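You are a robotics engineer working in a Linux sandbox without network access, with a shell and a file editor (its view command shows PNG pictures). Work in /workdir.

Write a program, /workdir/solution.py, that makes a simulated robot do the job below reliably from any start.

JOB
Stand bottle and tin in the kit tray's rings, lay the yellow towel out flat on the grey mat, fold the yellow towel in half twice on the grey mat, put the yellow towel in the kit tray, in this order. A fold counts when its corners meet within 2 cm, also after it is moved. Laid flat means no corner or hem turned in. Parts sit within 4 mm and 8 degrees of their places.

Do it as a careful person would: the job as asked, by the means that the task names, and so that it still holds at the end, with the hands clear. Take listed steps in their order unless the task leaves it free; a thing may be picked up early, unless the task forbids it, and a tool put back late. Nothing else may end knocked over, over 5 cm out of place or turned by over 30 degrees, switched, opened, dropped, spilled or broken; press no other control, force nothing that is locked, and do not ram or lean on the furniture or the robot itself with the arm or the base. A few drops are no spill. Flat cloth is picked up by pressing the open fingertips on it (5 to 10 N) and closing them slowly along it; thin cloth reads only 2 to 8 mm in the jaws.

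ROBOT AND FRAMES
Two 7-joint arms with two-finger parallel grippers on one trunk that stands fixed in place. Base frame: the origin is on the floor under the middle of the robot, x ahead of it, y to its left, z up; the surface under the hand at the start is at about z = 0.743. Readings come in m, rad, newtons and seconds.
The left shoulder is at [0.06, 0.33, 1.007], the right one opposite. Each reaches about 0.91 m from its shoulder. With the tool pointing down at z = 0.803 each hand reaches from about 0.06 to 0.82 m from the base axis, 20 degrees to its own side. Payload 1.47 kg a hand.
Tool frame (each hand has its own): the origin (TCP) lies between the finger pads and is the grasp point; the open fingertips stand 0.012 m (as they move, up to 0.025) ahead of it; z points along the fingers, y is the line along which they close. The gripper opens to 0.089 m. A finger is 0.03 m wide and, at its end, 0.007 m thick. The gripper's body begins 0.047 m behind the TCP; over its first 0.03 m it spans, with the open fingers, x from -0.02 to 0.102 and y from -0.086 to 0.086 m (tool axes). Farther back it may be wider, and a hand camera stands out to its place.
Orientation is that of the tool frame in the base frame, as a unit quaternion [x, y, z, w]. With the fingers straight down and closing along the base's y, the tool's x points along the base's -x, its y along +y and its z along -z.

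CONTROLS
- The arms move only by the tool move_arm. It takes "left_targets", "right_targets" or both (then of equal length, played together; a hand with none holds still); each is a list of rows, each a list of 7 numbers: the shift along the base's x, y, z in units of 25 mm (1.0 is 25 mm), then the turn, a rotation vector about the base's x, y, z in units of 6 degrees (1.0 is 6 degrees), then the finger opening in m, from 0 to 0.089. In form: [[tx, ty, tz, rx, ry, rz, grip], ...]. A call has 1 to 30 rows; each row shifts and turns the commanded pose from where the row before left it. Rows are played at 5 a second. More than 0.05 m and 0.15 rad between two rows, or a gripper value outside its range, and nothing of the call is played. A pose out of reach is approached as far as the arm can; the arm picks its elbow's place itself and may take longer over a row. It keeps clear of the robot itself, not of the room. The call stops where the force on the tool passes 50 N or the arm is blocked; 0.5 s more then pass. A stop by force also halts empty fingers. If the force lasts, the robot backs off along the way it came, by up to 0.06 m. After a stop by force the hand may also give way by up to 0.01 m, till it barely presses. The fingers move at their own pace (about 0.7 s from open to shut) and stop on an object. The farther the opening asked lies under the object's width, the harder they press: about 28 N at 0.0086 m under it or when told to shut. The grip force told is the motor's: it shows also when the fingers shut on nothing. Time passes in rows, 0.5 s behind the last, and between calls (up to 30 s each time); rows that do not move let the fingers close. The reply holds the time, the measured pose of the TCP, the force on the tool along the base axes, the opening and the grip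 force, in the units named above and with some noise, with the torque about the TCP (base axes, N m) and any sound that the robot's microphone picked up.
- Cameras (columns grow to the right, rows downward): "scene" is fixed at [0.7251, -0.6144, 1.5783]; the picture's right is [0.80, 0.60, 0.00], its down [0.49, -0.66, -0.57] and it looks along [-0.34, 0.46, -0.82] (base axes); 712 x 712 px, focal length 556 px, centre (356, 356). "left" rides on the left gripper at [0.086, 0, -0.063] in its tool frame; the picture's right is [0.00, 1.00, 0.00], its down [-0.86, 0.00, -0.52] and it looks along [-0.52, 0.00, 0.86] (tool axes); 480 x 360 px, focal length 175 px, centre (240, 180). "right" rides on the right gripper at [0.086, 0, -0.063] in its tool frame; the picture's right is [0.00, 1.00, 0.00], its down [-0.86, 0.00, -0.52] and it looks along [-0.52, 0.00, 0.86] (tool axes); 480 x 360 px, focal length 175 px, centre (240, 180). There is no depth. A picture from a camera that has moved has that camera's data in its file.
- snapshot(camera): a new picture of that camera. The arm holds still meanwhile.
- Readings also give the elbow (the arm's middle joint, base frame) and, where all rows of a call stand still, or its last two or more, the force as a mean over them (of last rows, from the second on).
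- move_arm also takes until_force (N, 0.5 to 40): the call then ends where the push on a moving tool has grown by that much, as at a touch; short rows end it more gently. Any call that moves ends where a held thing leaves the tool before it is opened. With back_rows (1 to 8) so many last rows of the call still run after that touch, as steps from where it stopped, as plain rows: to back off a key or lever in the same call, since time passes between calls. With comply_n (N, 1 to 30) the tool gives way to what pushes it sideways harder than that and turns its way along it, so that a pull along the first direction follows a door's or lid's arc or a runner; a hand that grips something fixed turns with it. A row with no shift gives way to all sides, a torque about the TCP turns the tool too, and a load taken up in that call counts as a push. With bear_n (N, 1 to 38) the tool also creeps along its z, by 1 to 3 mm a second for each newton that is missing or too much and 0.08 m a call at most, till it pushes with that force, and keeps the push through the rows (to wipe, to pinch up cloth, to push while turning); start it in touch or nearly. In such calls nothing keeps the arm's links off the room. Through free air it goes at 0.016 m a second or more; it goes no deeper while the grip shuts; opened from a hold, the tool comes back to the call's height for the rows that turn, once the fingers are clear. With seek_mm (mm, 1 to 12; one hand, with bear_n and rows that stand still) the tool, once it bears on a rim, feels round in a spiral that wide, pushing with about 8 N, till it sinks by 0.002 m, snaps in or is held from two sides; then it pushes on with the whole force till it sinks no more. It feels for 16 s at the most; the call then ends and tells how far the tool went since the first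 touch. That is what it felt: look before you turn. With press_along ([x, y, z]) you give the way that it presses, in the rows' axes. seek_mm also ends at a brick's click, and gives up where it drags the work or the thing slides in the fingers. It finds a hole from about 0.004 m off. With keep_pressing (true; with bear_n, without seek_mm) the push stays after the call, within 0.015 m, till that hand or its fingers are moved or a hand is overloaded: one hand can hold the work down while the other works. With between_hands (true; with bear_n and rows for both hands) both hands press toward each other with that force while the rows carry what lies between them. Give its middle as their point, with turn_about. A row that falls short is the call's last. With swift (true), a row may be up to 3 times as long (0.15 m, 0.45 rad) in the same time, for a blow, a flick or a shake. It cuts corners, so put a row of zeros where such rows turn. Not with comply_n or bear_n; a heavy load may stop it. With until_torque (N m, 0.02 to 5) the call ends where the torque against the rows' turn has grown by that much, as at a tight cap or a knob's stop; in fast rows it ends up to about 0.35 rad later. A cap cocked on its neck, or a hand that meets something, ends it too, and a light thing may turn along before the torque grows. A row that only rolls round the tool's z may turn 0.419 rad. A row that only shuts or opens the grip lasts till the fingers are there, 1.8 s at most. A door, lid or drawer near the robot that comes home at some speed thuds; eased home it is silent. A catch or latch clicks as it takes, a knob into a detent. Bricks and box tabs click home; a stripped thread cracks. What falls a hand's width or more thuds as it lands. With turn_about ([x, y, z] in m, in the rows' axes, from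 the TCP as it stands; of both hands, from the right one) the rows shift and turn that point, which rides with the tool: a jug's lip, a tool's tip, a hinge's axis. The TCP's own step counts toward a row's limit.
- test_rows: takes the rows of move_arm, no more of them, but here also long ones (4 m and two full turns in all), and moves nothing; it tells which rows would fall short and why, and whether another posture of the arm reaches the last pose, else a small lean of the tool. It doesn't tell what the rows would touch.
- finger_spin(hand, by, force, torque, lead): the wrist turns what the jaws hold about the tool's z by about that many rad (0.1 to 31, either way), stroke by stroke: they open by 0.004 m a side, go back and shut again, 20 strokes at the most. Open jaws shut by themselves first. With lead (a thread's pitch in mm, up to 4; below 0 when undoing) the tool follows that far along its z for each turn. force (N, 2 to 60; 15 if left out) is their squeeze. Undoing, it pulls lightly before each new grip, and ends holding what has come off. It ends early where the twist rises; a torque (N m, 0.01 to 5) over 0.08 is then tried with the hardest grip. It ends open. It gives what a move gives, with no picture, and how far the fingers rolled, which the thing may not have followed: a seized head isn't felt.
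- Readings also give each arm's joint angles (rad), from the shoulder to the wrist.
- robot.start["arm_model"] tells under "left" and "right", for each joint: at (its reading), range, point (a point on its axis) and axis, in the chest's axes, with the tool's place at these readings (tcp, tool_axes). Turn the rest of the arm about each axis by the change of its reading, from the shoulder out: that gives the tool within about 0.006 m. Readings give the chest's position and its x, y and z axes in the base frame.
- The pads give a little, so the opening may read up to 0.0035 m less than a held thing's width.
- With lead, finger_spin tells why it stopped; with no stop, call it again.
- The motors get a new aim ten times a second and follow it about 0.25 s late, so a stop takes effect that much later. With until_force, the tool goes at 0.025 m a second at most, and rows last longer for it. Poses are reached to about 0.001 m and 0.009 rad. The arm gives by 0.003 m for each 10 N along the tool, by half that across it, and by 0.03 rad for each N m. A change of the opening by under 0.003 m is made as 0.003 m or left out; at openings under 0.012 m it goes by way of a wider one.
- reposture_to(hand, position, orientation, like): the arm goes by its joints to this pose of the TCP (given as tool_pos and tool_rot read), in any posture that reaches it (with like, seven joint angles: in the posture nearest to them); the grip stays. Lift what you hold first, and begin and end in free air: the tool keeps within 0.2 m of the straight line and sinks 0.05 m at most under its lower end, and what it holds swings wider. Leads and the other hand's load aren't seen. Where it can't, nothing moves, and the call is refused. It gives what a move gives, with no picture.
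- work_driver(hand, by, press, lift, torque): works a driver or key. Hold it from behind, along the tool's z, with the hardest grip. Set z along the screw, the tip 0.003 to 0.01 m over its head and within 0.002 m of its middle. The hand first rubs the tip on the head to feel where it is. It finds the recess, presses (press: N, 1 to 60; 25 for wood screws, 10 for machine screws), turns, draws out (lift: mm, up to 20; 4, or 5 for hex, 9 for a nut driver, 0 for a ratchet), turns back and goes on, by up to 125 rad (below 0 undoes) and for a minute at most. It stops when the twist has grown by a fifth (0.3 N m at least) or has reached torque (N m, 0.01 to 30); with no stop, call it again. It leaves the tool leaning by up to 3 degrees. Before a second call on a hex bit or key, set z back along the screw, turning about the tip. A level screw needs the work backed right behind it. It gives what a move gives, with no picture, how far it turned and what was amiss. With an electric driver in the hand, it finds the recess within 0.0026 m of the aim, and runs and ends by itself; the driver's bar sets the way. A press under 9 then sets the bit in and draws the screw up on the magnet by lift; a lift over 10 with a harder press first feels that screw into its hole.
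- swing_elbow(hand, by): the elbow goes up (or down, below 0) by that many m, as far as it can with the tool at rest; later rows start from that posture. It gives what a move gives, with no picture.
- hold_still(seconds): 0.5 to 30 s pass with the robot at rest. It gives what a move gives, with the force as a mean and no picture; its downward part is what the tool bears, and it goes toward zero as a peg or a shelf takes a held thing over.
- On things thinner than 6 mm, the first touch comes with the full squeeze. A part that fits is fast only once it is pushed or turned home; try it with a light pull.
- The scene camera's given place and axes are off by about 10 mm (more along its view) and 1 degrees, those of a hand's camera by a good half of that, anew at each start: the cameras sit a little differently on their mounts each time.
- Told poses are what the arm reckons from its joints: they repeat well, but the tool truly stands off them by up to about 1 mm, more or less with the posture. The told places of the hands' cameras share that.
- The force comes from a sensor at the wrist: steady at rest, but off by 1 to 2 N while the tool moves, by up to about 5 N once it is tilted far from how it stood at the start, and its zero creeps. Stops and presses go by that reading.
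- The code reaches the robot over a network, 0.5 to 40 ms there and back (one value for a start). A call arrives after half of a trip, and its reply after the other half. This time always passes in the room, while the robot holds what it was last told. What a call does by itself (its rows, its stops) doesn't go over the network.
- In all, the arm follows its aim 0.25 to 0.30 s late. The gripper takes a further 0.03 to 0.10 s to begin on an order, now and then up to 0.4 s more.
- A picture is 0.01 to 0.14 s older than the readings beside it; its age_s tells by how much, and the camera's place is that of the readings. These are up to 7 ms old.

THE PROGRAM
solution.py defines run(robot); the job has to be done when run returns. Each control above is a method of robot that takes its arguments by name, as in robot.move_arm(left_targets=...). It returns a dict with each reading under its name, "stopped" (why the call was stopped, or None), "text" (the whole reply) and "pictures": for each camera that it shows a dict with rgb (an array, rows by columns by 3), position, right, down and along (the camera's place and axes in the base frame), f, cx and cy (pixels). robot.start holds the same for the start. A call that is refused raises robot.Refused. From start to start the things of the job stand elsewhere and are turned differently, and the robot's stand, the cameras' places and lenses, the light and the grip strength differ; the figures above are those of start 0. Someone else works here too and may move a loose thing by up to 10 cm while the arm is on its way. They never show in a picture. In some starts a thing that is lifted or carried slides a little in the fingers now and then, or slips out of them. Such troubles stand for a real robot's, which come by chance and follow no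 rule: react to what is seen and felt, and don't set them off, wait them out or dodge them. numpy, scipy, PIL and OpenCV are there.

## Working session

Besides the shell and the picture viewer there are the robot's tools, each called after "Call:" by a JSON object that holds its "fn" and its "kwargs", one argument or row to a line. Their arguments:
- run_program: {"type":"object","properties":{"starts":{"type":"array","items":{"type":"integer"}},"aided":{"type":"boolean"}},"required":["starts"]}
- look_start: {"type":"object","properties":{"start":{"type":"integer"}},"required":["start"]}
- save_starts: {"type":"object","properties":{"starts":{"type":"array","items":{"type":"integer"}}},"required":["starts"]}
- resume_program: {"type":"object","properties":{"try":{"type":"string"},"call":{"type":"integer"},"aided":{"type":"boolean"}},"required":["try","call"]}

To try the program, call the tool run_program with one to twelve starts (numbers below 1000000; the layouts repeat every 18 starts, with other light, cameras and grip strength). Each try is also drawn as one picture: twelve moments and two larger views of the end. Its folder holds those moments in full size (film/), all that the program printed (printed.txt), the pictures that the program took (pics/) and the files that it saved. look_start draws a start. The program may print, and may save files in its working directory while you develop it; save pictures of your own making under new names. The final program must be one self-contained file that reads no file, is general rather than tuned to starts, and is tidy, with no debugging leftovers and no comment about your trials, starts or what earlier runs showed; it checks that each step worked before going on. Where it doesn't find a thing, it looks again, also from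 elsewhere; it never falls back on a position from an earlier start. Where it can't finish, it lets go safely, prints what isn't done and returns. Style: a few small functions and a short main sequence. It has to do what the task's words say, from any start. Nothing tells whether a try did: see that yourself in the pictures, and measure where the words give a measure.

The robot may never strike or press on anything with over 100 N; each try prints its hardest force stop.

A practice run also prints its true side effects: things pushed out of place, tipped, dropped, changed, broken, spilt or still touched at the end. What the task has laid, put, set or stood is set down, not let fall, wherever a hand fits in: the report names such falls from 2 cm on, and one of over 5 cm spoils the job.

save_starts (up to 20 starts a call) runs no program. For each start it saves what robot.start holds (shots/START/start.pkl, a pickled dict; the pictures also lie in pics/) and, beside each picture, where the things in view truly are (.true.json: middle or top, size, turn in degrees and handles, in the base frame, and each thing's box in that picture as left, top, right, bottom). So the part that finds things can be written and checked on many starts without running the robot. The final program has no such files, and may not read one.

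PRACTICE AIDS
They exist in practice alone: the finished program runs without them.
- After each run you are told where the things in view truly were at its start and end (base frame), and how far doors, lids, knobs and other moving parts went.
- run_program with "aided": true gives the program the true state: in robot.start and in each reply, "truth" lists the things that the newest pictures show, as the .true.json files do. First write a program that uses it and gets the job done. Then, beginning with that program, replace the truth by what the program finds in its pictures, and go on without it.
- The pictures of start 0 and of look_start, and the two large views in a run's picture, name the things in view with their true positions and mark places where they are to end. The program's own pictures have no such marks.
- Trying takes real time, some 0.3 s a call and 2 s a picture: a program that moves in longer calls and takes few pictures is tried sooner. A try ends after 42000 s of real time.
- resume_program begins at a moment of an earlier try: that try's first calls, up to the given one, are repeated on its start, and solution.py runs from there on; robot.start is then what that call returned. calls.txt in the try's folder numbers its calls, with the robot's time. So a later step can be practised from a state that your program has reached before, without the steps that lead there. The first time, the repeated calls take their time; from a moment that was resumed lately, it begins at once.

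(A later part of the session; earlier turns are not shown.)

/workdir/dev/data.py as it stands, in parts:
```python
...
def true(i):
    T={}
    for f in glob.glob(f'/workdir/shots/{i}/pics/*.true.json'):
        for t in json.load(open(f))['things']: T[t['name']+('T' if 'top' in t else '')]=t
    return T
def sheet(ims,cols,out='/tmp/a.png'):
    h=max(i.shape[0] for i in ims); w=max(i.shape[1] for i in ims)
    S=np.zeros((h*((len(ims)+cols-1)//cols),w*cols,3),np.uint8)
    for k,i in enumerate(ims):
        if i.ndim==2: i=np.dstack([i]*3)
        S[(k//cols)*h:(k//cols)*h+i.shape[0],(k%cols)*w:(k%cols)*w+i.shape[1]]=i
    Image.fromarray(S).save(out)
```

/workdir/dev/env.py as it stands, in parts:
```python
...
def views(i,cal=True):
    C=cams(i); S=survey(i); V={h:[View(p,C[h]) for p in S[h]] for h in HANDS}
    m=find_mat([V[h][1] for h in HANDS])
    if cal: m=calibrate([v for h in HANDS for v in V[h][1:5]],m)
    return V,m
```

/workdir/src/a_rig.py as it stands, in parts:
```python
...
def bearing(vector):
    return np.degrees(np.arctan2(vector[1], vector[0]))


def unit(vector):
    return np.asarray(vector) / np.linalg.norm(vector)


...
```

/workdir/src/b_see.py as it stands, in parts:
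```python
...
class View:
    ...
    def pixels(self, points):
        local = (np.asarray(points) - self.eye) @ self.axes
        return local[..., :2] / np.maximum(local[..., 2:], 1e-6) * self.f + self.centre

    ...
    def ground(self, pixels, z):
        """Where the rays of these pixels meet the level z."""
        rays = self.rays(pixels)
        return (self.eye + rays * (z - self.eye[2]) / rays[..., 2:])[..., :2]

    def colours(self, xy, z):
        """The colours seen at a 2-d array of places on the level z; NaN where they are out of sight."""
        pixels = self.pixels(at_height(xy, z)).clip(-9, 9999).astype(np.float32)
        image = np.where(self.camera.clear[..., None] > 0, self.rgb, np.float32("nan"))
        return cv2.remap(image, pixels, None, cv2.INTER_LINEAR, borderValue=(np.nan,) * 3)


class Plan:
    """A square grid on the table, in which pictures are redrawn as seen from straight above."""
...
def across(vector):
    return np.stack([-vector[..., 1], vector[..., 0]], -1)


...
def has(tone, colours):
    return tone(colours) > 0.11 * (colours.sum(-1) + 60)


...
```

View /tmp/a.png

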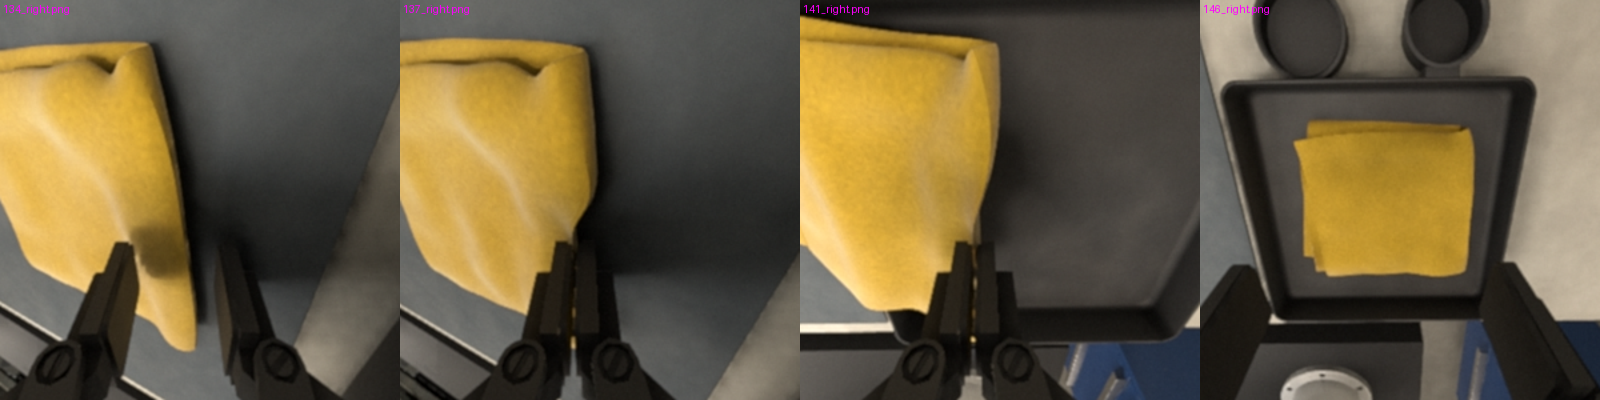

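```bash
cd /workdir && cat runs/036_start0/printed.txt; echo; tail -12 runs/029_start0/printed.txt; echo; cat runs/017_start0/printed.txt | tail; cat dev/base.py | sed -n 1,140p
```

```text
 [[.337 .053 .748] [.34 -.232 .747] [.339 -.242 .75] [.336 .051 .744]] 0.48 0.759 {'21': 10, '30': 4}
 [[.343 .04 .75] [.351 -.225 .747] [.348 -.235 .751] [.339 .043 .744]] 0.47 0.771 {'21': 11, '30': 7}
 [[.352 .028 .75] [.364 -.218 .748] [.361 -.228 .751] [.345 .03 .744]] 0.45 0.778 {'21': 10, '30': 9}
 [[.357 .028 .75] [.364 -.218 .748] [.361 -.228 .751] [.35 .031 .744]] 0.46 0.778 {'21': 10, '30': 9}
shut t 118.0 | l [.3661 -.0969 .7769] F[.3 . .4] gap 0.0048 3.3 | r [.499 -.0968 .7755] F[-.3 .1 .3] gap 0.002 28.0
 [[.352 .017 .748] [.361 -.216 .746] [.361 -.227 .752] [.346 .016 .744]] 0.45 0.776 {'21': 12, '30': 7}
up t 120.1 | l [.3655 -.0369 .9264] F[.4 -.1 .4] gap 0.0048 2.4 | r [.4987 -.0371 .9279] F[-.3 .1 .1] gap 0.002 28.0
 [[.364 -.041 .784] [.368 -.047 .779] [.37 -.057 .764] [.364 -.042 .781]] 0.09 0.926 {'10': 8, '20': 26, '21': 18, '30': 3, '31': 6, '32': 23}
down t 123.1 | l [.3659 -.2017 .7799] F[1.1 .8 .4] gap 0.0053 5.0 | r [.5002 -.2016 .7797] F[-.9 .7 1.1] gap 0.002 28.0
 [[.353 -.085 .747] [.363 -.086 .745] [.368 -.067 .744] [.357 -.083 .746]] 0.25 0.779 {'10': 10, '20': 23, '21': 19, '30': 4, '31': 6, '32': 19}
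end [[.353 -.085 .746] [.363 -.086 .745] [.368 -.067 .744] [.357 -.084 .744]] 0.28 0.762 {'10': 10, '20': 23, '21': 19, '30': 4, '31': 6, '32': 20}

shut t 97.0 | l [.2868 -.0925 .8142] F[.3 -.4 -.2] gap 0.0884 0.0 | r [.4593 -.0909 .7694] F[.5 .5 5.5] gap 0.0036 3.6
 [[.336 .054 .748] [.341 -.231 .747] [.339 -.242 .75] [.336 .051 .744]] 0.48 0.758 {'21': 11, '30': 5}
edge [.329 .3273 .3261 .3258 .3253]
up t 98.2 | r [.4567 -.0938 .7876] F[. -.7 .5] gap 0.002 27.4
 [[.338 .051 .75] [.341 -.231 .747] [.339 -.242 .75] [.336 .051 .744]] 0.47 0.776 {'21': 11, '30': 6}
edge [.3288 .3276 .3264 .3268 .3256]
up t 99.3 | r [.4577 -.0926 .8103] F[-.5 -.3 -.1] gap 0.002 28.1
 [[.342 .046 .749] [.346 -.226 .747] [.344 -.237 .751] [.34 .047 .744]] 0.46 0.798 {'21': 11, '30': 5}
edge [.334 .3337 .3375 .3456 .3399]
press t 102.5 | l [.3185 -.0924 .7822] F[.1 -.1 .6] gap 0.0396 0.0 | r [.4574 -.0929 .81] F[.1 -.1 .] gap 0.002 27.5
shut t 105.4 | l [.3195 -.0932 .7691] F[-1.2 1.8 7.4] gap 0.002 28.4 | r [.4571 -.0929 .81] F[-.6 -.1 -.2] gap 0.002 27.7
 [[.337 .041 .748] [.345 -.224 .746] [.344 -.236 .751] [.34 .046 .746]] 0.46 0.797 {'21': 13, '30': 6}

   towel [[0.232, 0.06, 0.744], [0.226, -0.23, 0.744], [0.522, -0.24, 0.744], [0.52, 0.038, 0.752]] 0.99 0.759
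press t 64.8 | l [0.376 0.037 0.769] F[-0.6 0.1 5.1] gap 0.0399 0.1 | r [0.375 -0.219 0.769] F[-0.7 -2.7 4.2] gap 0.0399 0.3
shut t 69.5 | l [0.378 0.036 0.77] F[1.1 0.0 6.9] gap 0.0024 27.9 | r [0.376 -0.218 0.769] F[0.0 0.2 7.7] gap 0.0024 27.7
   towel [[0.244, 0.061, 0.744], [0.245, -0.234, 0.744], [0.511, -0.246, 0.744], [0.504, 0.043, 0.754]] 0.92 0.758
up t 71.7 | l [0.294 0.039 0.921] F[0.3 -0.5 0.1] gap 0.0024 27.9 | r [0.292 -0.22 0.922] F[0.1 0.1 0.1] gap 0.0024 27.7
   towel [[0.286, 0.058, 0.762], [0.286, -0.234, 0.765], [0.282, -0.241, 0.763], [0.293, 0.047, 0.768]] 0.08 0.911
down t 74.7 | l [0.461 0.037 0.775] F[-0.4 -0.1 0.8] gap 0.0024 27.2 | r [0.459 -0.219 0.775] F[-0.2 0.0 0.4] gap 0.0024 27.7
   towel [[0.328, 0.059, 0.744], [0.326, -0.236, 0.747], [0.327, -0.243, 0.75], [0.332, 0.05, 0.744]] 0.49 0.763
   towel [[0.328, 0.059, 0.744], [0.326, -0.236, 0.747], [0.327, -0.243, 0.75], [0.332, 0.05, 0.744]] 0.51 0.753
     pair mm {'21': 7, '30': 9}
import time
import numpy as np
import cv2
from scipy.spatial.transform import Rotation as Rot

DOWN = Rot.from_quat([0, 1, 0, 0])
HANDS = ("left", "right")


def tool(yaw=0.0, pitch=0.0, roll=0.0):
    """fingers down; pitch>0 leans the fingertips away from the camera side; yaw about base z (deg)"""
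    return Rot.from_euler("z", yaw, degrees=True) * Rot.from_euler("y", -pitch, degrees=True) * Rot.from_euler("x", roll, degrees=True) * DOWN


class Bot:
    def __init__(self, robot):
        self.r = robot
        self.s = robot.start
        self.truth = robot.start.get("truth")
        self.grip = {h: min(0.089, self.s[h + "_finger_gap"] if self.s[h + "_finger_gap"] > 0.012 else 0.0) for h in HANDS}

    def pos(self, h):
        return np.array(self.s[h + "_tool_pos"], float)

    def rot(self, h):
        return Rot.from_quat(self.s[h + "_tool_rot"])

    def call(self, name, **kw):
        self.s = getattr(self.r, name)(**kw)
        if self.s.get("stopped"):
            if "as much as was asked;" not in self.s["stopped"]: print("  stopped:", self.s["stopped"][:150])
        return self.s

    def snap(self, cam):
        out = self.r.snapshot(camera=cam)
        self.truth = out.get("truth", getattr(self, "truth", None))
        return out["pictures"][cam]

    def path(self, ways, step=0.04, turn=0.12, **kw):
        """ways: {hand: [(pos, rot, grip), ...]} equal length"""
        cur = {h: (self.pos(h), self.rot(h), self.grip[h]) for h in ways}
        rows = {h: [] for h in ways}
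        for i in range(len(next(iter(ways.values())))):
            n = 1
            tg = {}
            for h in ways:
                p, r, g = ways[h][i]
                p = cur[h][0] if p is None else np.array(p, float)
                r = cur[h][1] if r is None else r
                g = cur[h][2] if g is None else g
                tg[h] = (p, r, g)
                n = max(n, int(np.ceil(np.linalg.norm(p - cur[h][0]) / step)), int(np.ceil((r * cur[h][1].inv()).magnitude() / turn)))
            for h in ways:
                p, r, g = tg[h]
                d = (p - cur[h][0]) / n / 0.025
                w = np.degrees((r * cur[h][1].inv()).as_rotvec()) / n / 6
                rows[h] += [[*map(float, d), *map(float, w), float(g)] for _ in range(n)]
                cur[h] = tg[h]
        for h in ways:
            self.grip[h] = cur[h][2]
        N = len(next(iter(rows.values())))
        for a in range(0, N, 30):
            self.call("move_arm", **{h + "_targets": rows[h][a:a + 30] for h in ways}, **kw)
            if self.s.get("stopped"):
                break
        return self.s

    def go(self, h, p=None, r=None, g=None, **kw):
        return self.path({h: [(p, r, g)]}, **kw)

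    def show(self, tag="", hands=HANDS):
        s = self.s
        print(tag, "t", s["time_s"], *[f"| {h[0]} {np.round(s[h+'_tool_pos'],3).tolist()} F{s[h+'_wrist_force']} gap {s[h+'_finger_gap']} {s[h+'_finger_force']}".replace(", "," ") for h in hands])

    def thing(self, name):
        for t in self.truth or []:
            if t["name"] == name:
                return t

    def towel(self, cam="scene"):
        self.snap(cam)
        t = self.thing("yellow towel")
        if t: print("   towel", t["own_corners"], t["lies_open"], t["top_z"])
        return t

    def still(self, grips, **kw):
        rows = {h + "_targets": [[0, 0, 0, 0, 0, 0, float(g)] for g in gs] for h, gs in grips.items()}
        for h, gs in grips.items():
            self.grip[h] = float(gs[-1])
        return self.call("move_arm", **rows, **kw)

    def pinch(self, h, xy, rot, g=0.04, n=7, z=0.743, step=0.009):
        self.go(h, [xy[0], xy[1], z + 0.045], rot, g)
        self.go(h, [xy[0], xy[1], z + 0.015], until_force=3, step=0.004)
        self.still({h: [g] * 2 + list(np.arange(g - step, 0.011, -step)) + [0]}, bear_n=n)
        self.show("shut", [h])

    def pinch2(self, spec, g=0.04, n=7, z=0.743, keep=None):
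        """spec: hand -> (xy of jaws' middle, rot); keep: hand -> xy shift during closing"""
        self.path({h: [([p[0], p[1], z + 0.06], r, g)] for h, (p, r) in spec.items()})
        self.path({h: [([p[0], p[1], z + 0.028], r, g)] for h, (p, r) in spec.items()}, step=0.016)
        self.still({h: [g] * 6 for h in spec}, bear_n=n)
        self.show("press", spec)
        gs = list(np.arange(g - 0.009, 0.011, -0.009)) + [0]
        rows = {}
        for h in spec:
            sh = np.zeros(2) if not keep else np.array(keep[h]) / g / 0.025
            rows[h + "_targets"] = [[*map(float, sh * (a - c)), 0, 0, 0, 0, float(c)] for a, c in zip([g] + gs, gs)]
            self.grip[h] = 0.0
        self.call("move_arm", **rows, bear_n=n)
        self.show("shut", spec)


def arc(p,q,H,end=0.012):
    return [(p+(q-p)*u,0.768+dz) for u,dz in ((0.03,0.27*H),(0.15,0.68*H),(0.35,0.95*H),(0.55,H),(0.75,0.77*H),(0.92,0.36*H),(1,end))]


def spread(t):
    c=np.array(t["own_corners"])
    print("     pair mm", {f"{i}{j}": int(1000*np.linalg.norm(c[i]-c[j])) for i in range(4) for j in range(i) if np.linalg.norm(c[i]-c[j])<0.1})


def edge_pinch(b, h, edge, inward, R, G=0.03, out=0.012, n=8, roll=0.0, z=0.744, step=0.005, share=1.0):
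    """inner finger G inside the edge point, outer finger `out` outside; roll>0 lowers the outer finger"""
    u = np.array([*inward, 0.0]); g = G + out
    r = Rot.from_rotvec(np.cross(u, [0, 0, 1]) * np.radians(roll)) * R
    tip = np.array([*edge, z]) + u * (G - g / 2)
    tcp = tip - r.apply([0, 0, 0.0245])
    b.go(h, tcp + [0, 0, 0.035], r, g)
    b.go(h, tcp + [0, 0, 0.004], r, g, step=0.016)
    b.still({h: [g] * 6}, bear_n=n)
    tq = b.s[h + "_ft_torque"]; zz = b.pos(h)[2]
    gs = list(np.arange(g - step, 0.011, -step)) + [0, 0]
    rows = [[*map(float, u * share * (a - c) / 2 / 0.025), 0, 0, 0, float(c)] for a, c in zip([g] + gs, gs)]
    b.grip[h] = 0.0
    b.call("move_arm", **{h + "_targets": rows}, bear_n=n)
    print(f"  pinch {h} G{G} n{n} roll{roll} z {zz:.4f} tq {tq} -> z {b.pos(h)[2]:.4f} F {b.s[h+'_wrist_force']} gap {b.s[h+'_finger_gap']} f {b.s[h+'_finger_force']}")


def ground(pic, uv, z):
```

```bash
cd /workdir && cat dev/env.py dev/data.py dev/s1.py
```

```text
import sys,glob,pickle,os; sys.path.insert(0,'/workdir/dev')
from data import *
exec("".join(open(f).read() for f in sorted(glob.glob('/workdir/src/[a-y]_*.py'))))
def cams(i):
    s=pickle.load(open(f'/workdir/shots/{i}/start.pkl','rb'))
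    return {h:Camera({**s['pictures'][h],'position':np.array(s['pictures'][h]['position'])},np.array(s[h+'_tool_pos']),Rotation.from_quat(s[h+'_tool_rot'])) for h in HANDS}
def views(i,cal=True):
    C=cams(i); S=survey(i); V={h:[View(p,C[h]) for p in S[h]] for h in HANDS}
    m=find_mat([V[h][1] for h in HANDS])
    if cal: m=calibrate([v for h in HANDS for v in V[h][1:5]],m)
    return V,m
import json,glob,os,numpy as np
from PIL import Image
def load(f):
    p=json.load(open(f[:-4]+'.json')); p['rgb']=np.array(Image.open(f).convert('RGB')); p['file']=f
    for k in ('position','right','down','along'): p[k]=np.array(p[k])
    return p
def pics(d,hand): return [load(f) for f in sorted(glob.glob(f'{d}/pics/*_{hand}.png'))]
def survey(i):
    d=f'/workdir/runs/025_start{i}' if os.path.exists(f'/workdir/runs/025_start{i}') else f'/workdir/runs/024_start{i}'
    return {h:pics(d,h) for h in ('left','right')}
def true(i):
    T={}
    for f in glob.glob(f'/workdir/shots/{i}/pics/*.true.json'):
        for t in json.load(open(f))['things']: T[t['name']+('T' if 'top' in t else '')]=t
    return T
def sheet(ims,cols,out='/tmp/a.png'):
    h=max(i.shape[0] for i in ims); w=max(i.shape[1] for i in ims)
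    S=np.zeros((h*((len(ims)+cols-1)//cols),w*cols,3),np.uint8)
    for k,i in enumerate(ims):
        if i.ndim==2: i=np.dstack([i]*3)
        S[(k//cols)*h:(k//cols)*h+i.shape[0],(k%cols)*w:(k%cols)*w+i.shape[1]]=i
    Image.fromarray(S).save(out)


def run(robot):
    rig = Rig(robot)
    T = {t["name"] + ("T" if "top" in t else ""): t for t in robot.start["truth"]}
    def go(h, *p):
        if not rig.go(h, *p): print(h, np.round(p[-1], 2)); why(rig)
    for h in HANDS:
        if not rig.fly(h, rig.eye_pose(h, [0.56, 0.25 * SIDE[h], 1.17], 180 * SIDE[h])): why(rig)
    print(rig.now["time_s"], [np.round(rig.now[h + "_joint angles"], 1).tolist() for h in HANDS])
    for h in HANDS: rig.look(h)
    for k in ("grey mat", "polish bottle", "wax tin", "yellow towel"):
        if k not in T and k + "T" not in T: T[k + ("T" if k == "grey mat" else "")] = truth(rig, k)
    m = np.array(T["grey matT"]["top"][:2])
    def out(h, xy): return nearest_turn(bearing(np.array(xy[:2]) - SHOULDER[h][:2]) + 180, 180 * SIDE[h])
    def calib(h):
        s = SIDE[h]
        for dx, dy, z, yaw in ((0, 0, 1.08, 180), (0, 0.03, 1.0, 90), (-0.02, 0.02, 0.96, 135)):
            go(h, rig.eye_pose(h, [m[0] + dx, m[1] + s * dy, z], s * yaw)); rig.look(h)
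    go("left", pose([0.45, 0.42, 1.05]))
    calib("right")
    c = m + [0.098, -0.318]
    go("right", rig.eye_pose("right", [c[0] - 0.08, c[1], 1.04], -180)); rig.look("right")
    for dy in (0.05, -0.05):
        go("right", rig.eye_pose("right", [c[0], c[1] + dy, 0.94], -180)); rig.look("right")
    go("right", pose([0.48, -0.5, 1.0]))
    calib("left")
    t = np.array(T["yellow towel"]["centre"][:2])
    for dx, dy, z in ((0, 0, 1.04), (0.06, -0.05, 0.98), (-0.04, -0.05, 0.98)):
        go("left", rig.eye_pose("left", [t[0] + dx, t[1] + dy, z], 180)); rig.look("left")
    go("left", pose([None, None, 1.0]))
    for k in ("polish bottle", "wax tin"):
        p = np.array(T[k]["centre"][:2]); d = p - SHOULDER["left"][:2]
        e = SHOULDER["left"][:2] + unit(d) * min(np.linalg.norm(d), 0.78)
        go("left", rig.eye_pose("left", [*e, 1.04], out("left", p))); rig.look("left")
    print([np.round(rig.now[h + "_joint angles"], 1).tolist() for h in HANDS])
```

```bash
cd /workdir && cat > /tmp/h.py <<'EOF'
exec(open('dev/env.py').read())
ims=[]
for i in range(18):
    V,m=views(i); T=true(i); t=T['yellow towel']; c=np.array(t['own_corners'])
    v=V['left'][5]
    P=Plan(t['centre'][:2],0.42,0.0014)
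    im=np.nan_to_num(v.colours(P.xy,0.748)).clip(0,255).astype(np.uint8)[::-1,::-1].copy()
    n=im.shape[0]
    for k,p in enumerate(c):
        q=(v.ground(v.pixels(p),0.748)-P.origin)/P.cell
        u=(int(n-1-q[1]),int(n-1-q[0]))
        cv2.circle(im,u,3,(255,0,0),1); cv2.putText(im,f"{k}:{int((p[2]-.74)*1000)}",(u[0]+4,u[1]),0,0.4,(0,0,255),1)
    cv2.putText(im,f"{i} {t['centre'][0]:.2f},{t['centre'][1]:.2f} {t['lies_open']}",(2,12),0,0.45,(255,0,255),1)
    ims.append(im)
sheet(ims,6)
EOF
python3 /tmp/h.py
```

```text
Traceback (most recent call last):
  File "/tmp/h.py", line 4, in <module>
    V,m=views(i); T=true(i); t=T['yellow towel']; c=np.array(t['own_corners'])
        ~~~~~^^^
  File "<string>", line 8, in views
  File "<string>", line 396, in survey
AttributeError: 'int' object has no attribute 'look_from'
```

View /tmp/a.png

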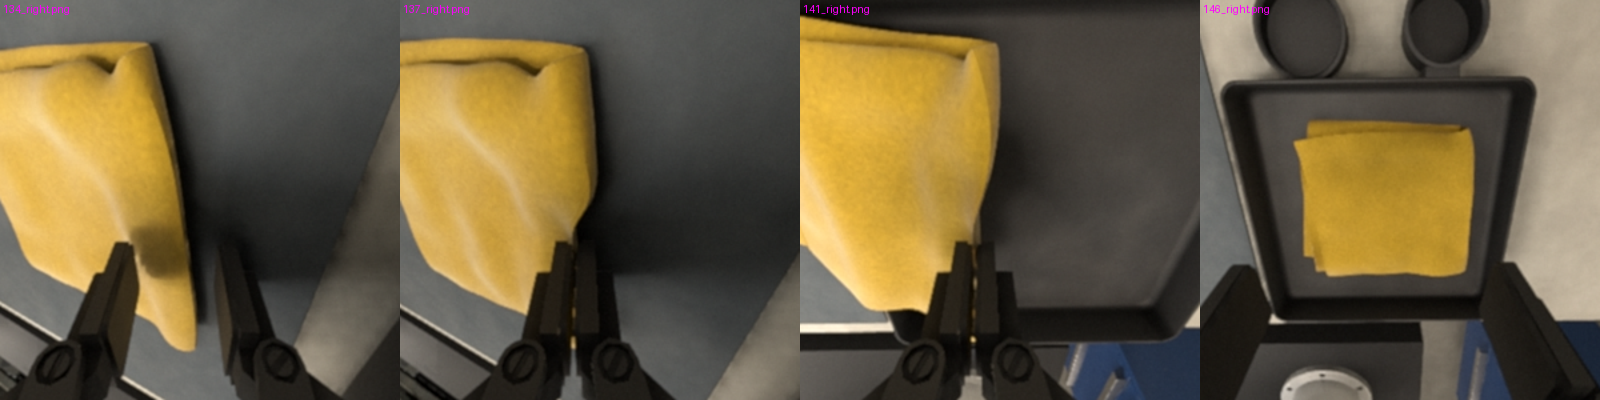

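```bash
cd /workdir && sed -i 's/^def survey(i)/def survey_pics(i)/' dev/data.py && sed -i 's/S=survey(i)/S=survey_pics(i)/' dev/env.py && rm /tmp/a.png && python3 /tmp/h.py
```

```text
(no output)
```

View /tmp/a.png

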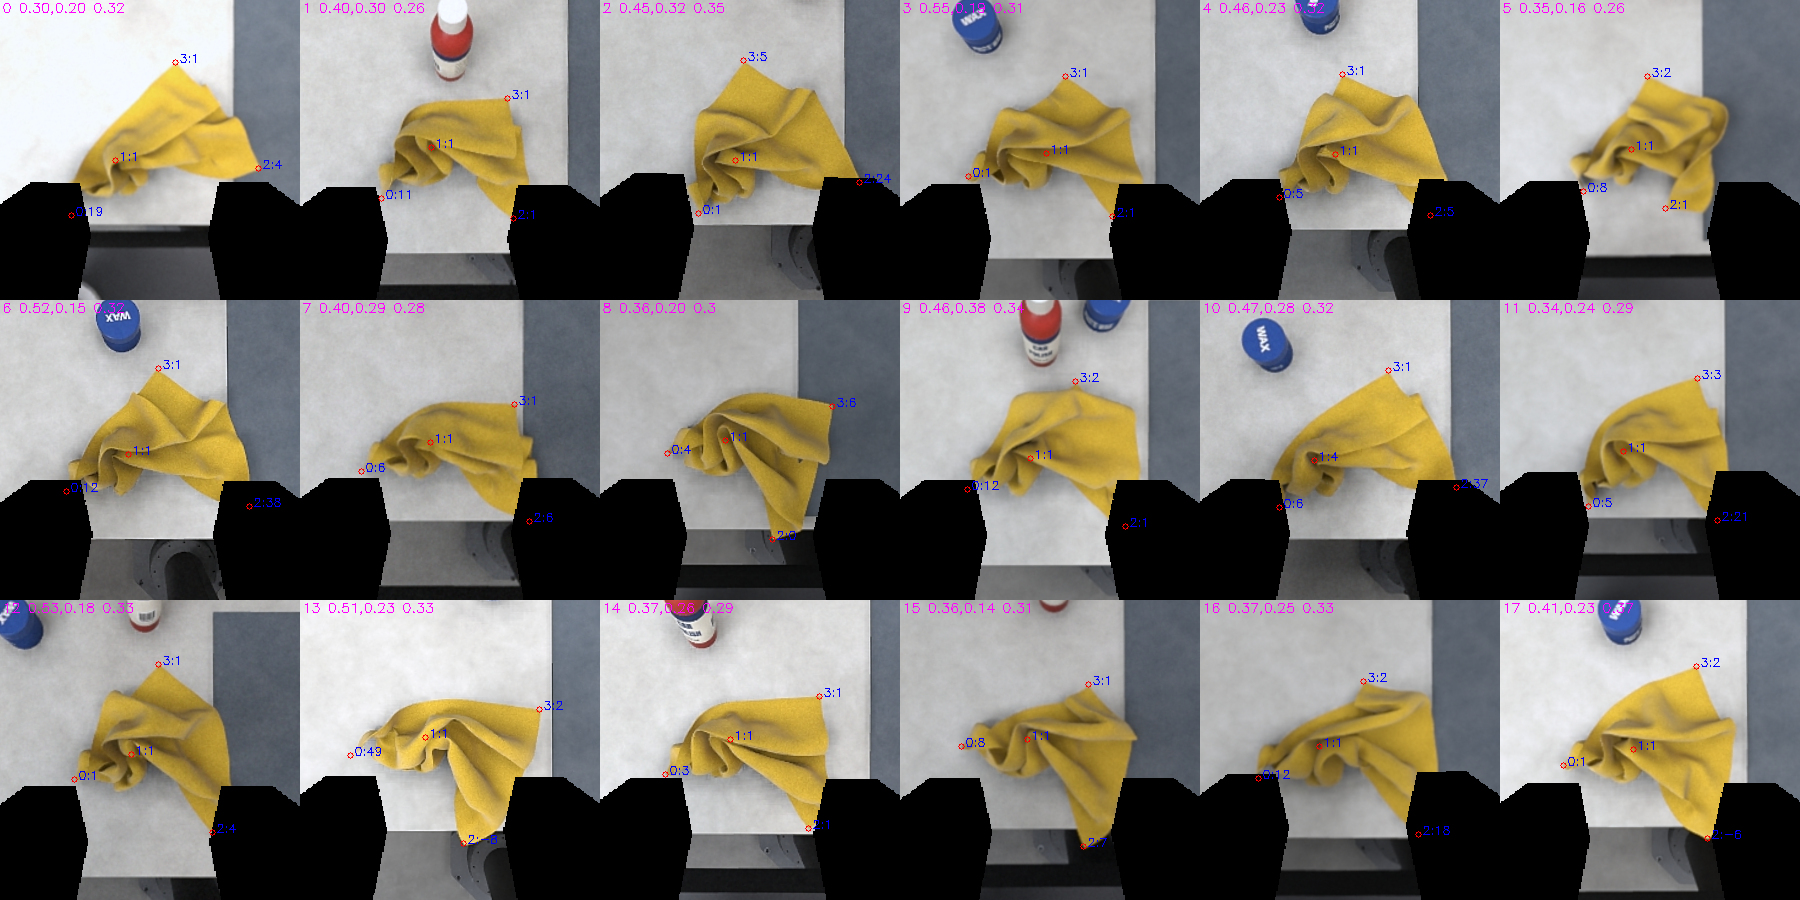

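```bash
cd /workdir && for f in e3 e4 e5; do echo "## $f"; cat dev/$f.py; done; for r in 006 010; do echo "## $r"; cat runs/${r}_start0/printed.txt | cut -c1-220; done; python3 - <<'EOF'
exec(open('dev/env.py').read())
print(true(0)['yellow towel'])
EOF
```

```text
## e3
def arc(p,q,H,end=0.012):
    return [(p+(q-p)*u,0.768+dz) for u,dz in ((0.03,0.27*H),(0.15,0.68*H),(0.35,0.95*H),(0.55,H),(0.75,0.77*H),(0.92,0.36*H),(1,end))]
def run(robot):
    robot.start = robot.hold_still(seconds=0.5)
    b = Bot(robot)
    R={"left":tool(270),"right":tool(-270)}
    t=b.towel()
    c=np.array(t["own_corners"])
    G={"left":0.029,"right":0.025}; g=0.036
    pl=c[0,:2]+[G["left"]-g/2,-0.013]; pr=c[1,:2]+[G["right"]-g/2,0.013]
    b.pinch2({"left":(pl,R["left"]),"right":(pr,R["right"])},g=g,keep={"left":(g/2,0),"right":(g/2,0)})
    t=b.towel(); c=np.array(t["own_corners"])
    pl=b.pos("left")[:2]; pr=b.pos("right")[:2]
    mid=(c[2,:2]+c[3,:2])/2; w=np.linalg.norm(pl-pr)-0.004
    gl=mid+[-0.024,w/2+0.004]; gr=mid+[-0.024,-w/2+0.004]
    b.path({h:[([*p,z],R[h],None) for p,z in arc(p,q,0.11)] for h,p,q in (("left",pl,gl),("right",pr,gr))},step=0.035)
    b.show("over"); b.towel()
    b.snap("left"); b.snap("right")
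    b.path({h:[([q[0]+0.012,q[1],0.777],None,0.025),([q[0]+0.025,q[1],0.776],None,0.03)] for h,q in (("left",gl),("right",gr))},step=0.012)
    b.snap("left"); b.snap("right"); b.towel()
    b.path({h:[([q[0]+0.06,q[1],0.776],None,0.03),([q[0]+0.06,q[1],0.82],None,0.03),([q[0]+0.0,q[1],0.86],None,0.06)] for h,q in (("left",gl),("right",gr))},step=0.015)
    b.snap("left"); b.snap("right")
    b.towel()
## e4
def run(robot):
    robot.start = robot.hold_still(seconds=0.5)
    b = Bot(robot)
    t=b.towel(); c=np.array(t["own_corners"])
    P={"left":c[0,:2]+[-0.002,-0.01],"right":c[1,:2]+[-0.002,0.01]}
    b.path({h:[([*P[h],0.80],None,0)] for h in HANDS})
    b.path({h:[([*P[h],0.772],None,0)] for h in HANDS},step=0.015)
    b.still({"left":[0]*5,"right":[0]*5},bear_n=5)
    b.show("pressed")
    b.path({"left":[([*P["left"],0.86],None,0),([0.35,0.3,1.0],None,0.089)],"right":[([*P["right"],0.86],None,0),([0.46,0.02,0.86],tool(-180),0.04)]})
    t=b.towel(); b.snap("right")
    g=0.044
    p=np.array([0.465,0.038-0.032+g/2])
    b.pinch2({"right":(p,tool(-180))},g=g,keep={"right":(0,-g/2)})
    b.snap("right"); b.towel()
    p=b.pos("right")[:2]; q=np.array([0.46,-0.25+0.024])
    b.path({"right":[([*a,z],tool(-180),None) for a,z in arc(p,q,0.11,0.016)]},step=0.035)
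    b.show("over"); b.snap("right"); b.towel()
    b.still({"right":[0.07]})
    b.path({"right":[([*q,0.84],None,None),([0.44,-0.18,0.9],tool(-180,-20),0.089)]})
    b.snap("right"); b.towel()
## e5
def run(robot):
    robot.start = robot.hold_still(seconds=0.5)
    b = Bot(robot)
    t=b.towel(); c=np.array(t["own_corners"])
    R=tool(-180)
    P=c[3,:2]+[-0.008,0.003]
    b.go("right",[*P,0.81],R,0)
    b.go("right",[*P,0.776],step=0.015)
    b.still({"right":[0]*5},bear_n=5)
    b.go("right",[*P,0.81],R,0)
    b.towel()
    g=0.05; ys=-0.112
    p=np.array([0.45,ys-0.034+g/2])
    b.go("right",[*p,0.83],R,g); b.snap("right")
    b.pinch2({"right":(p,R)},g=g,keep={"right":(0,-g/2)},z=0.747)
    b.snap("right"); b.towel()
    p=b.pos("right")[:2]
    b.path({"right":[([p[0],p[1]-0.01,0.81],R,None),([p[0],p[1]-0.05,0.88],R,None),([p[0],p[1]-0.11,0.95],R,None),([0.348,-0.49,0.95],R,None)]},step=0.03)
    b.show("over"); b.snap("right"); b.towel()
    b.path({"right":[([0.348,y,z],R,None) for y,z in ((-0.49,0.905),(-0.46,0.875),(-0.40,0.82),(-0.365,0.782))]},step=0.02)
    b.show("down"); b.snap("right"); b.towel()
    b.path({"right":[([0.348,-0.345,0.782],R,0.05),([0.348,-0.345,0.86],R,0.05),([0.348,-0.413,0.92],tool(-180,-20),0.089)]})
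    b.snap("right"); b.towel()
## 006
shut t 14.8 | l [0.411 0.169 0.766] F[-1.4 0.1 6.7] gap 0.0036 3.9
shut t 33.0 | r [0.283 0.07 0.769] F[2.2 0.3 7.0] gap 0.0032 3.5
up t 37.4 | l [0.4 0.01 1.08] F[0.1 0.0 -0.2] gap 0.0032 2.5 | r [0.398 -0.202 1.077] F[-0.2 0.2 0.4] gap 0.0024 27.5
   towel [[0.388, 0.058, 0.813], [0.38, -0.221, 0.811], [0.415, -0.203, 1.052], [0.413, 0.01, 1.055]] 0.24 1.069
0.23 t 38.1 | l [0.4 0.02 1.08] F[-0.2 -0.3 0.0] gap 0.0032 3.0 | r [0.4 -0.21 1.079] F[0.0 0.1 -0.1] gap 0.0024 27.6
0.24 t 38.9 | l [0.4 0.025 1.081] F[0.0 -0.6 -0.3] gap 0.0032 3.1 | r [0.401 -0.215 1.08] F[-0.2 -0.2 -0.1] gap 0.0024 28.1
0.25 t 39.6 | l [0.399 0.027 1.08] F[0.0 -5.8 -0.1] gap 0.0036 4.9 | r [0.399 -0.218 1.08] F[0.1 5.7 0.2] gap 0.0024 27.6
   towel [[0.365, 0.056, 0.807], [0.37, -0.228, 0.813], [0.416, -0.219, 1.055], [0.411, 0.027, 1.054]] 0.2 1.069
## 010
drag t 58.4 | l [0.268 0.024 0.769] F[2.8 -0.4 3.3] gap 0.0 22.8 | r [0.268 -0.199 0.768] F[3.0 0.3 4.3] gap 0.0 22.6
   towel [[0.232, 0.06, 0.744], [0.226, -0.23, 0.744], [0.522, -0.24, 0.744], [0.52, 0.038, 0.752]] 0.99 0.759
shut t 69.4 | l [0.247 0.043 0.769] F[3.7 0.3 6.6] gap 0.0024 27.9 | r [0.239 -0.215 0.769] F[1.8 1.5 2.6] gap 0.0024 27.2
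over t 73.0 | l [0.498 0.047 0.777] F[0.4 -1.4 0.5] gap 0.0024 27.8 | r [0.502 -0.216 0.777] F[0.0 0.9 0.0] gap 0.0024 28.3
   towel [[0.496, 0.063, 0.751], [0.502, -0.233, 0.753], [0.507, -0.247, 0.744], [0.508, 0.043, 0.753]] 0.47 0.765
   towel [[0.518, 0.061, 0.759], [0.525, -0.233, 0.757], [0.507, -0.247, 0.744], [0.511, 0.045, 0.744]] 0.52 0.759
{'name': 'yellow towel', 'centre': [0.304, 0.205, 0.758], 'corners': [[0.215, 0.309, 0.759], [0.276, 0.049, 0.744], [0.428, 0.167, 0.741], [0.303, 0.287, 0.751]], 'top_z': 0.809, 'own_corners': [[0.215, 0.309, 0.759], [0.288, 0.253, 0.741], [0.276, 0.049, 0.744], [0.428, 0.167, 0.741]], 'lies_open': 0.32, 'box': [161, 0, 349, 121]}
```

```bash
cd /workdir && cat > src/d_outline.py <<'EOF'
# ---------------------------------------------------------------- the towel's outline

TOWEL = 0.294
Corner = namedtuple("Corner", "xy arms score")


def outline_in(view, near, z):
    """The towel's outline, anticlockwise in steps of 1 mm, and whether all of it is in sight; or None."""
    plan = Plan(near, 0.8, 0.001)
    colours = view.colours(plan.xy, z)
    mask = cv2.morphologyEx(np.uint8(has(yellowness, colours)), cv2.MORPH_CLOSE, np.ones((3, 3)))
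    rims = cv2.findContours(mask, cv2.RETR_EXTERNAL, cv2.CHAIN_APPROX_NONE)[0]
    rim = max(rims, key=cv2.contourArea, default=None)
    if rim is None or cv2.contourArea(rim) < 1500:
        return None, False
    cells = tuple(rim[:, 0, ::-1].T)
    whole = np.mean(ndimage.binary_dilation(np.isnan(colours[..., 0]), iterations=3, border_value=1)[cells]) < 0.005
    line = ndimage.gaussian_filter1d(plan.xy[cells], 1.5, axis=0, mode="wrap")
    run = np.cumsum(np.linalg.norm(line - np.roll(line, 1, 0), axis=1))
    line = np.stack([np.interp(np.arange(0, run[-1], 0.001), run, part, period=run[-1]) for part in line.T], 1)
    return line[::1 if cv2.contourArea(np.float32(line), True) > 0 else -1], whole


def corners_of(view, line, z):
    """The pointed places of an outline. Those score best that look like a true corner: square, with straight hems, lying smooth."""
    count, found = len(line), []
    back, on = np.roll(line, 22, 0) - line, np.roll(line, -22, 0) - line
    angle = (bearing(back.T) - bearing(on.T)) % 360
    hull = cv2.convexHull(np.float32(line))
    for i in np.flatnonzero((angle < 135) & (angle == ndimage.minimum_filter1d(angle, 31, mode="wrap"))):
        hems = [line[(i + way * np.arange(5, 36)) % count] for way in (1, -1)]
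        arms = np.array([unit(hem[16:26].mean(0) - hem[:8].mean(0)) for hem in hems])
        bend = max(np.ptp(hem @ across(arm)) for hem, arm in zip(hems, arms))
        wedge = line[i] + np.moveaxis(np.mgrid[0.006:0.035:0.002, 0.006:0.035:0.002], 0, -1) @ arms
        shade = view.colours(wedge, z)[..., :2].sum(-1)
        rough = np.nan_to_num(np.std(shade) / np.mean(shade), nan=0.2)
        sunk = cv2.pointPolygonTest(hull, tuple(map(float, line[i])), True)
        found.append((Corner(line[i], arms, 0), angle[i], bend, rough, sunk))
    return found
EOF
cat > /tmp/h.py <<'EOF'
exec(open('dev/env.py').read())
ims=[]
for i in range(18):
    V,m=views(i); T=true(i); t=T['yellow towel']; c=np.array(t['own_corners'])
    v=V['left'][7]
    P=Plan(t['centre'][:2],0.36,0.0012)
    im=np.nan_to_num(v.colours(P.xy,0.744)).clip(0,255).astype(np.uint8)[::-1,::-1].copy()
    n=im.shape[0]
    def px(p): q=(p-P.origin)/P.cell; return (int(n-1-q[1]),int(n-1-q[0]))
    line,whole=outline_in(v,t['centre'][:2],0.744)
    for k,p in enumerate(c):
        cv2.circle(im,px(v.ground(v.pixels(p),0.744)),3,(255,0,0),1)
    for C,a,b,r,s in corners_of(v,line,0.744):
        u=px(C.xy)
        for arm in C.arms: cv2.line(im,u,px(C.xy+0.02*arm),(0,120,0),1)
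        cv2.putText(im,f"{a:.0f},{b*1000:.0f},{r*100:.0f}",(min(max(u[0]-20,0),n-70),u[1]-4),0,0.38,(0,0,255),1)
    cv2.putText(im,f"{i} {whole}",(2,12),0,0.45,(255,0,255),1)
    ims.append(im)
sheet(ims,6)
EOF
rm /tmp/a.png; python3 /tmp/h.py
```

```text
(no output)
```

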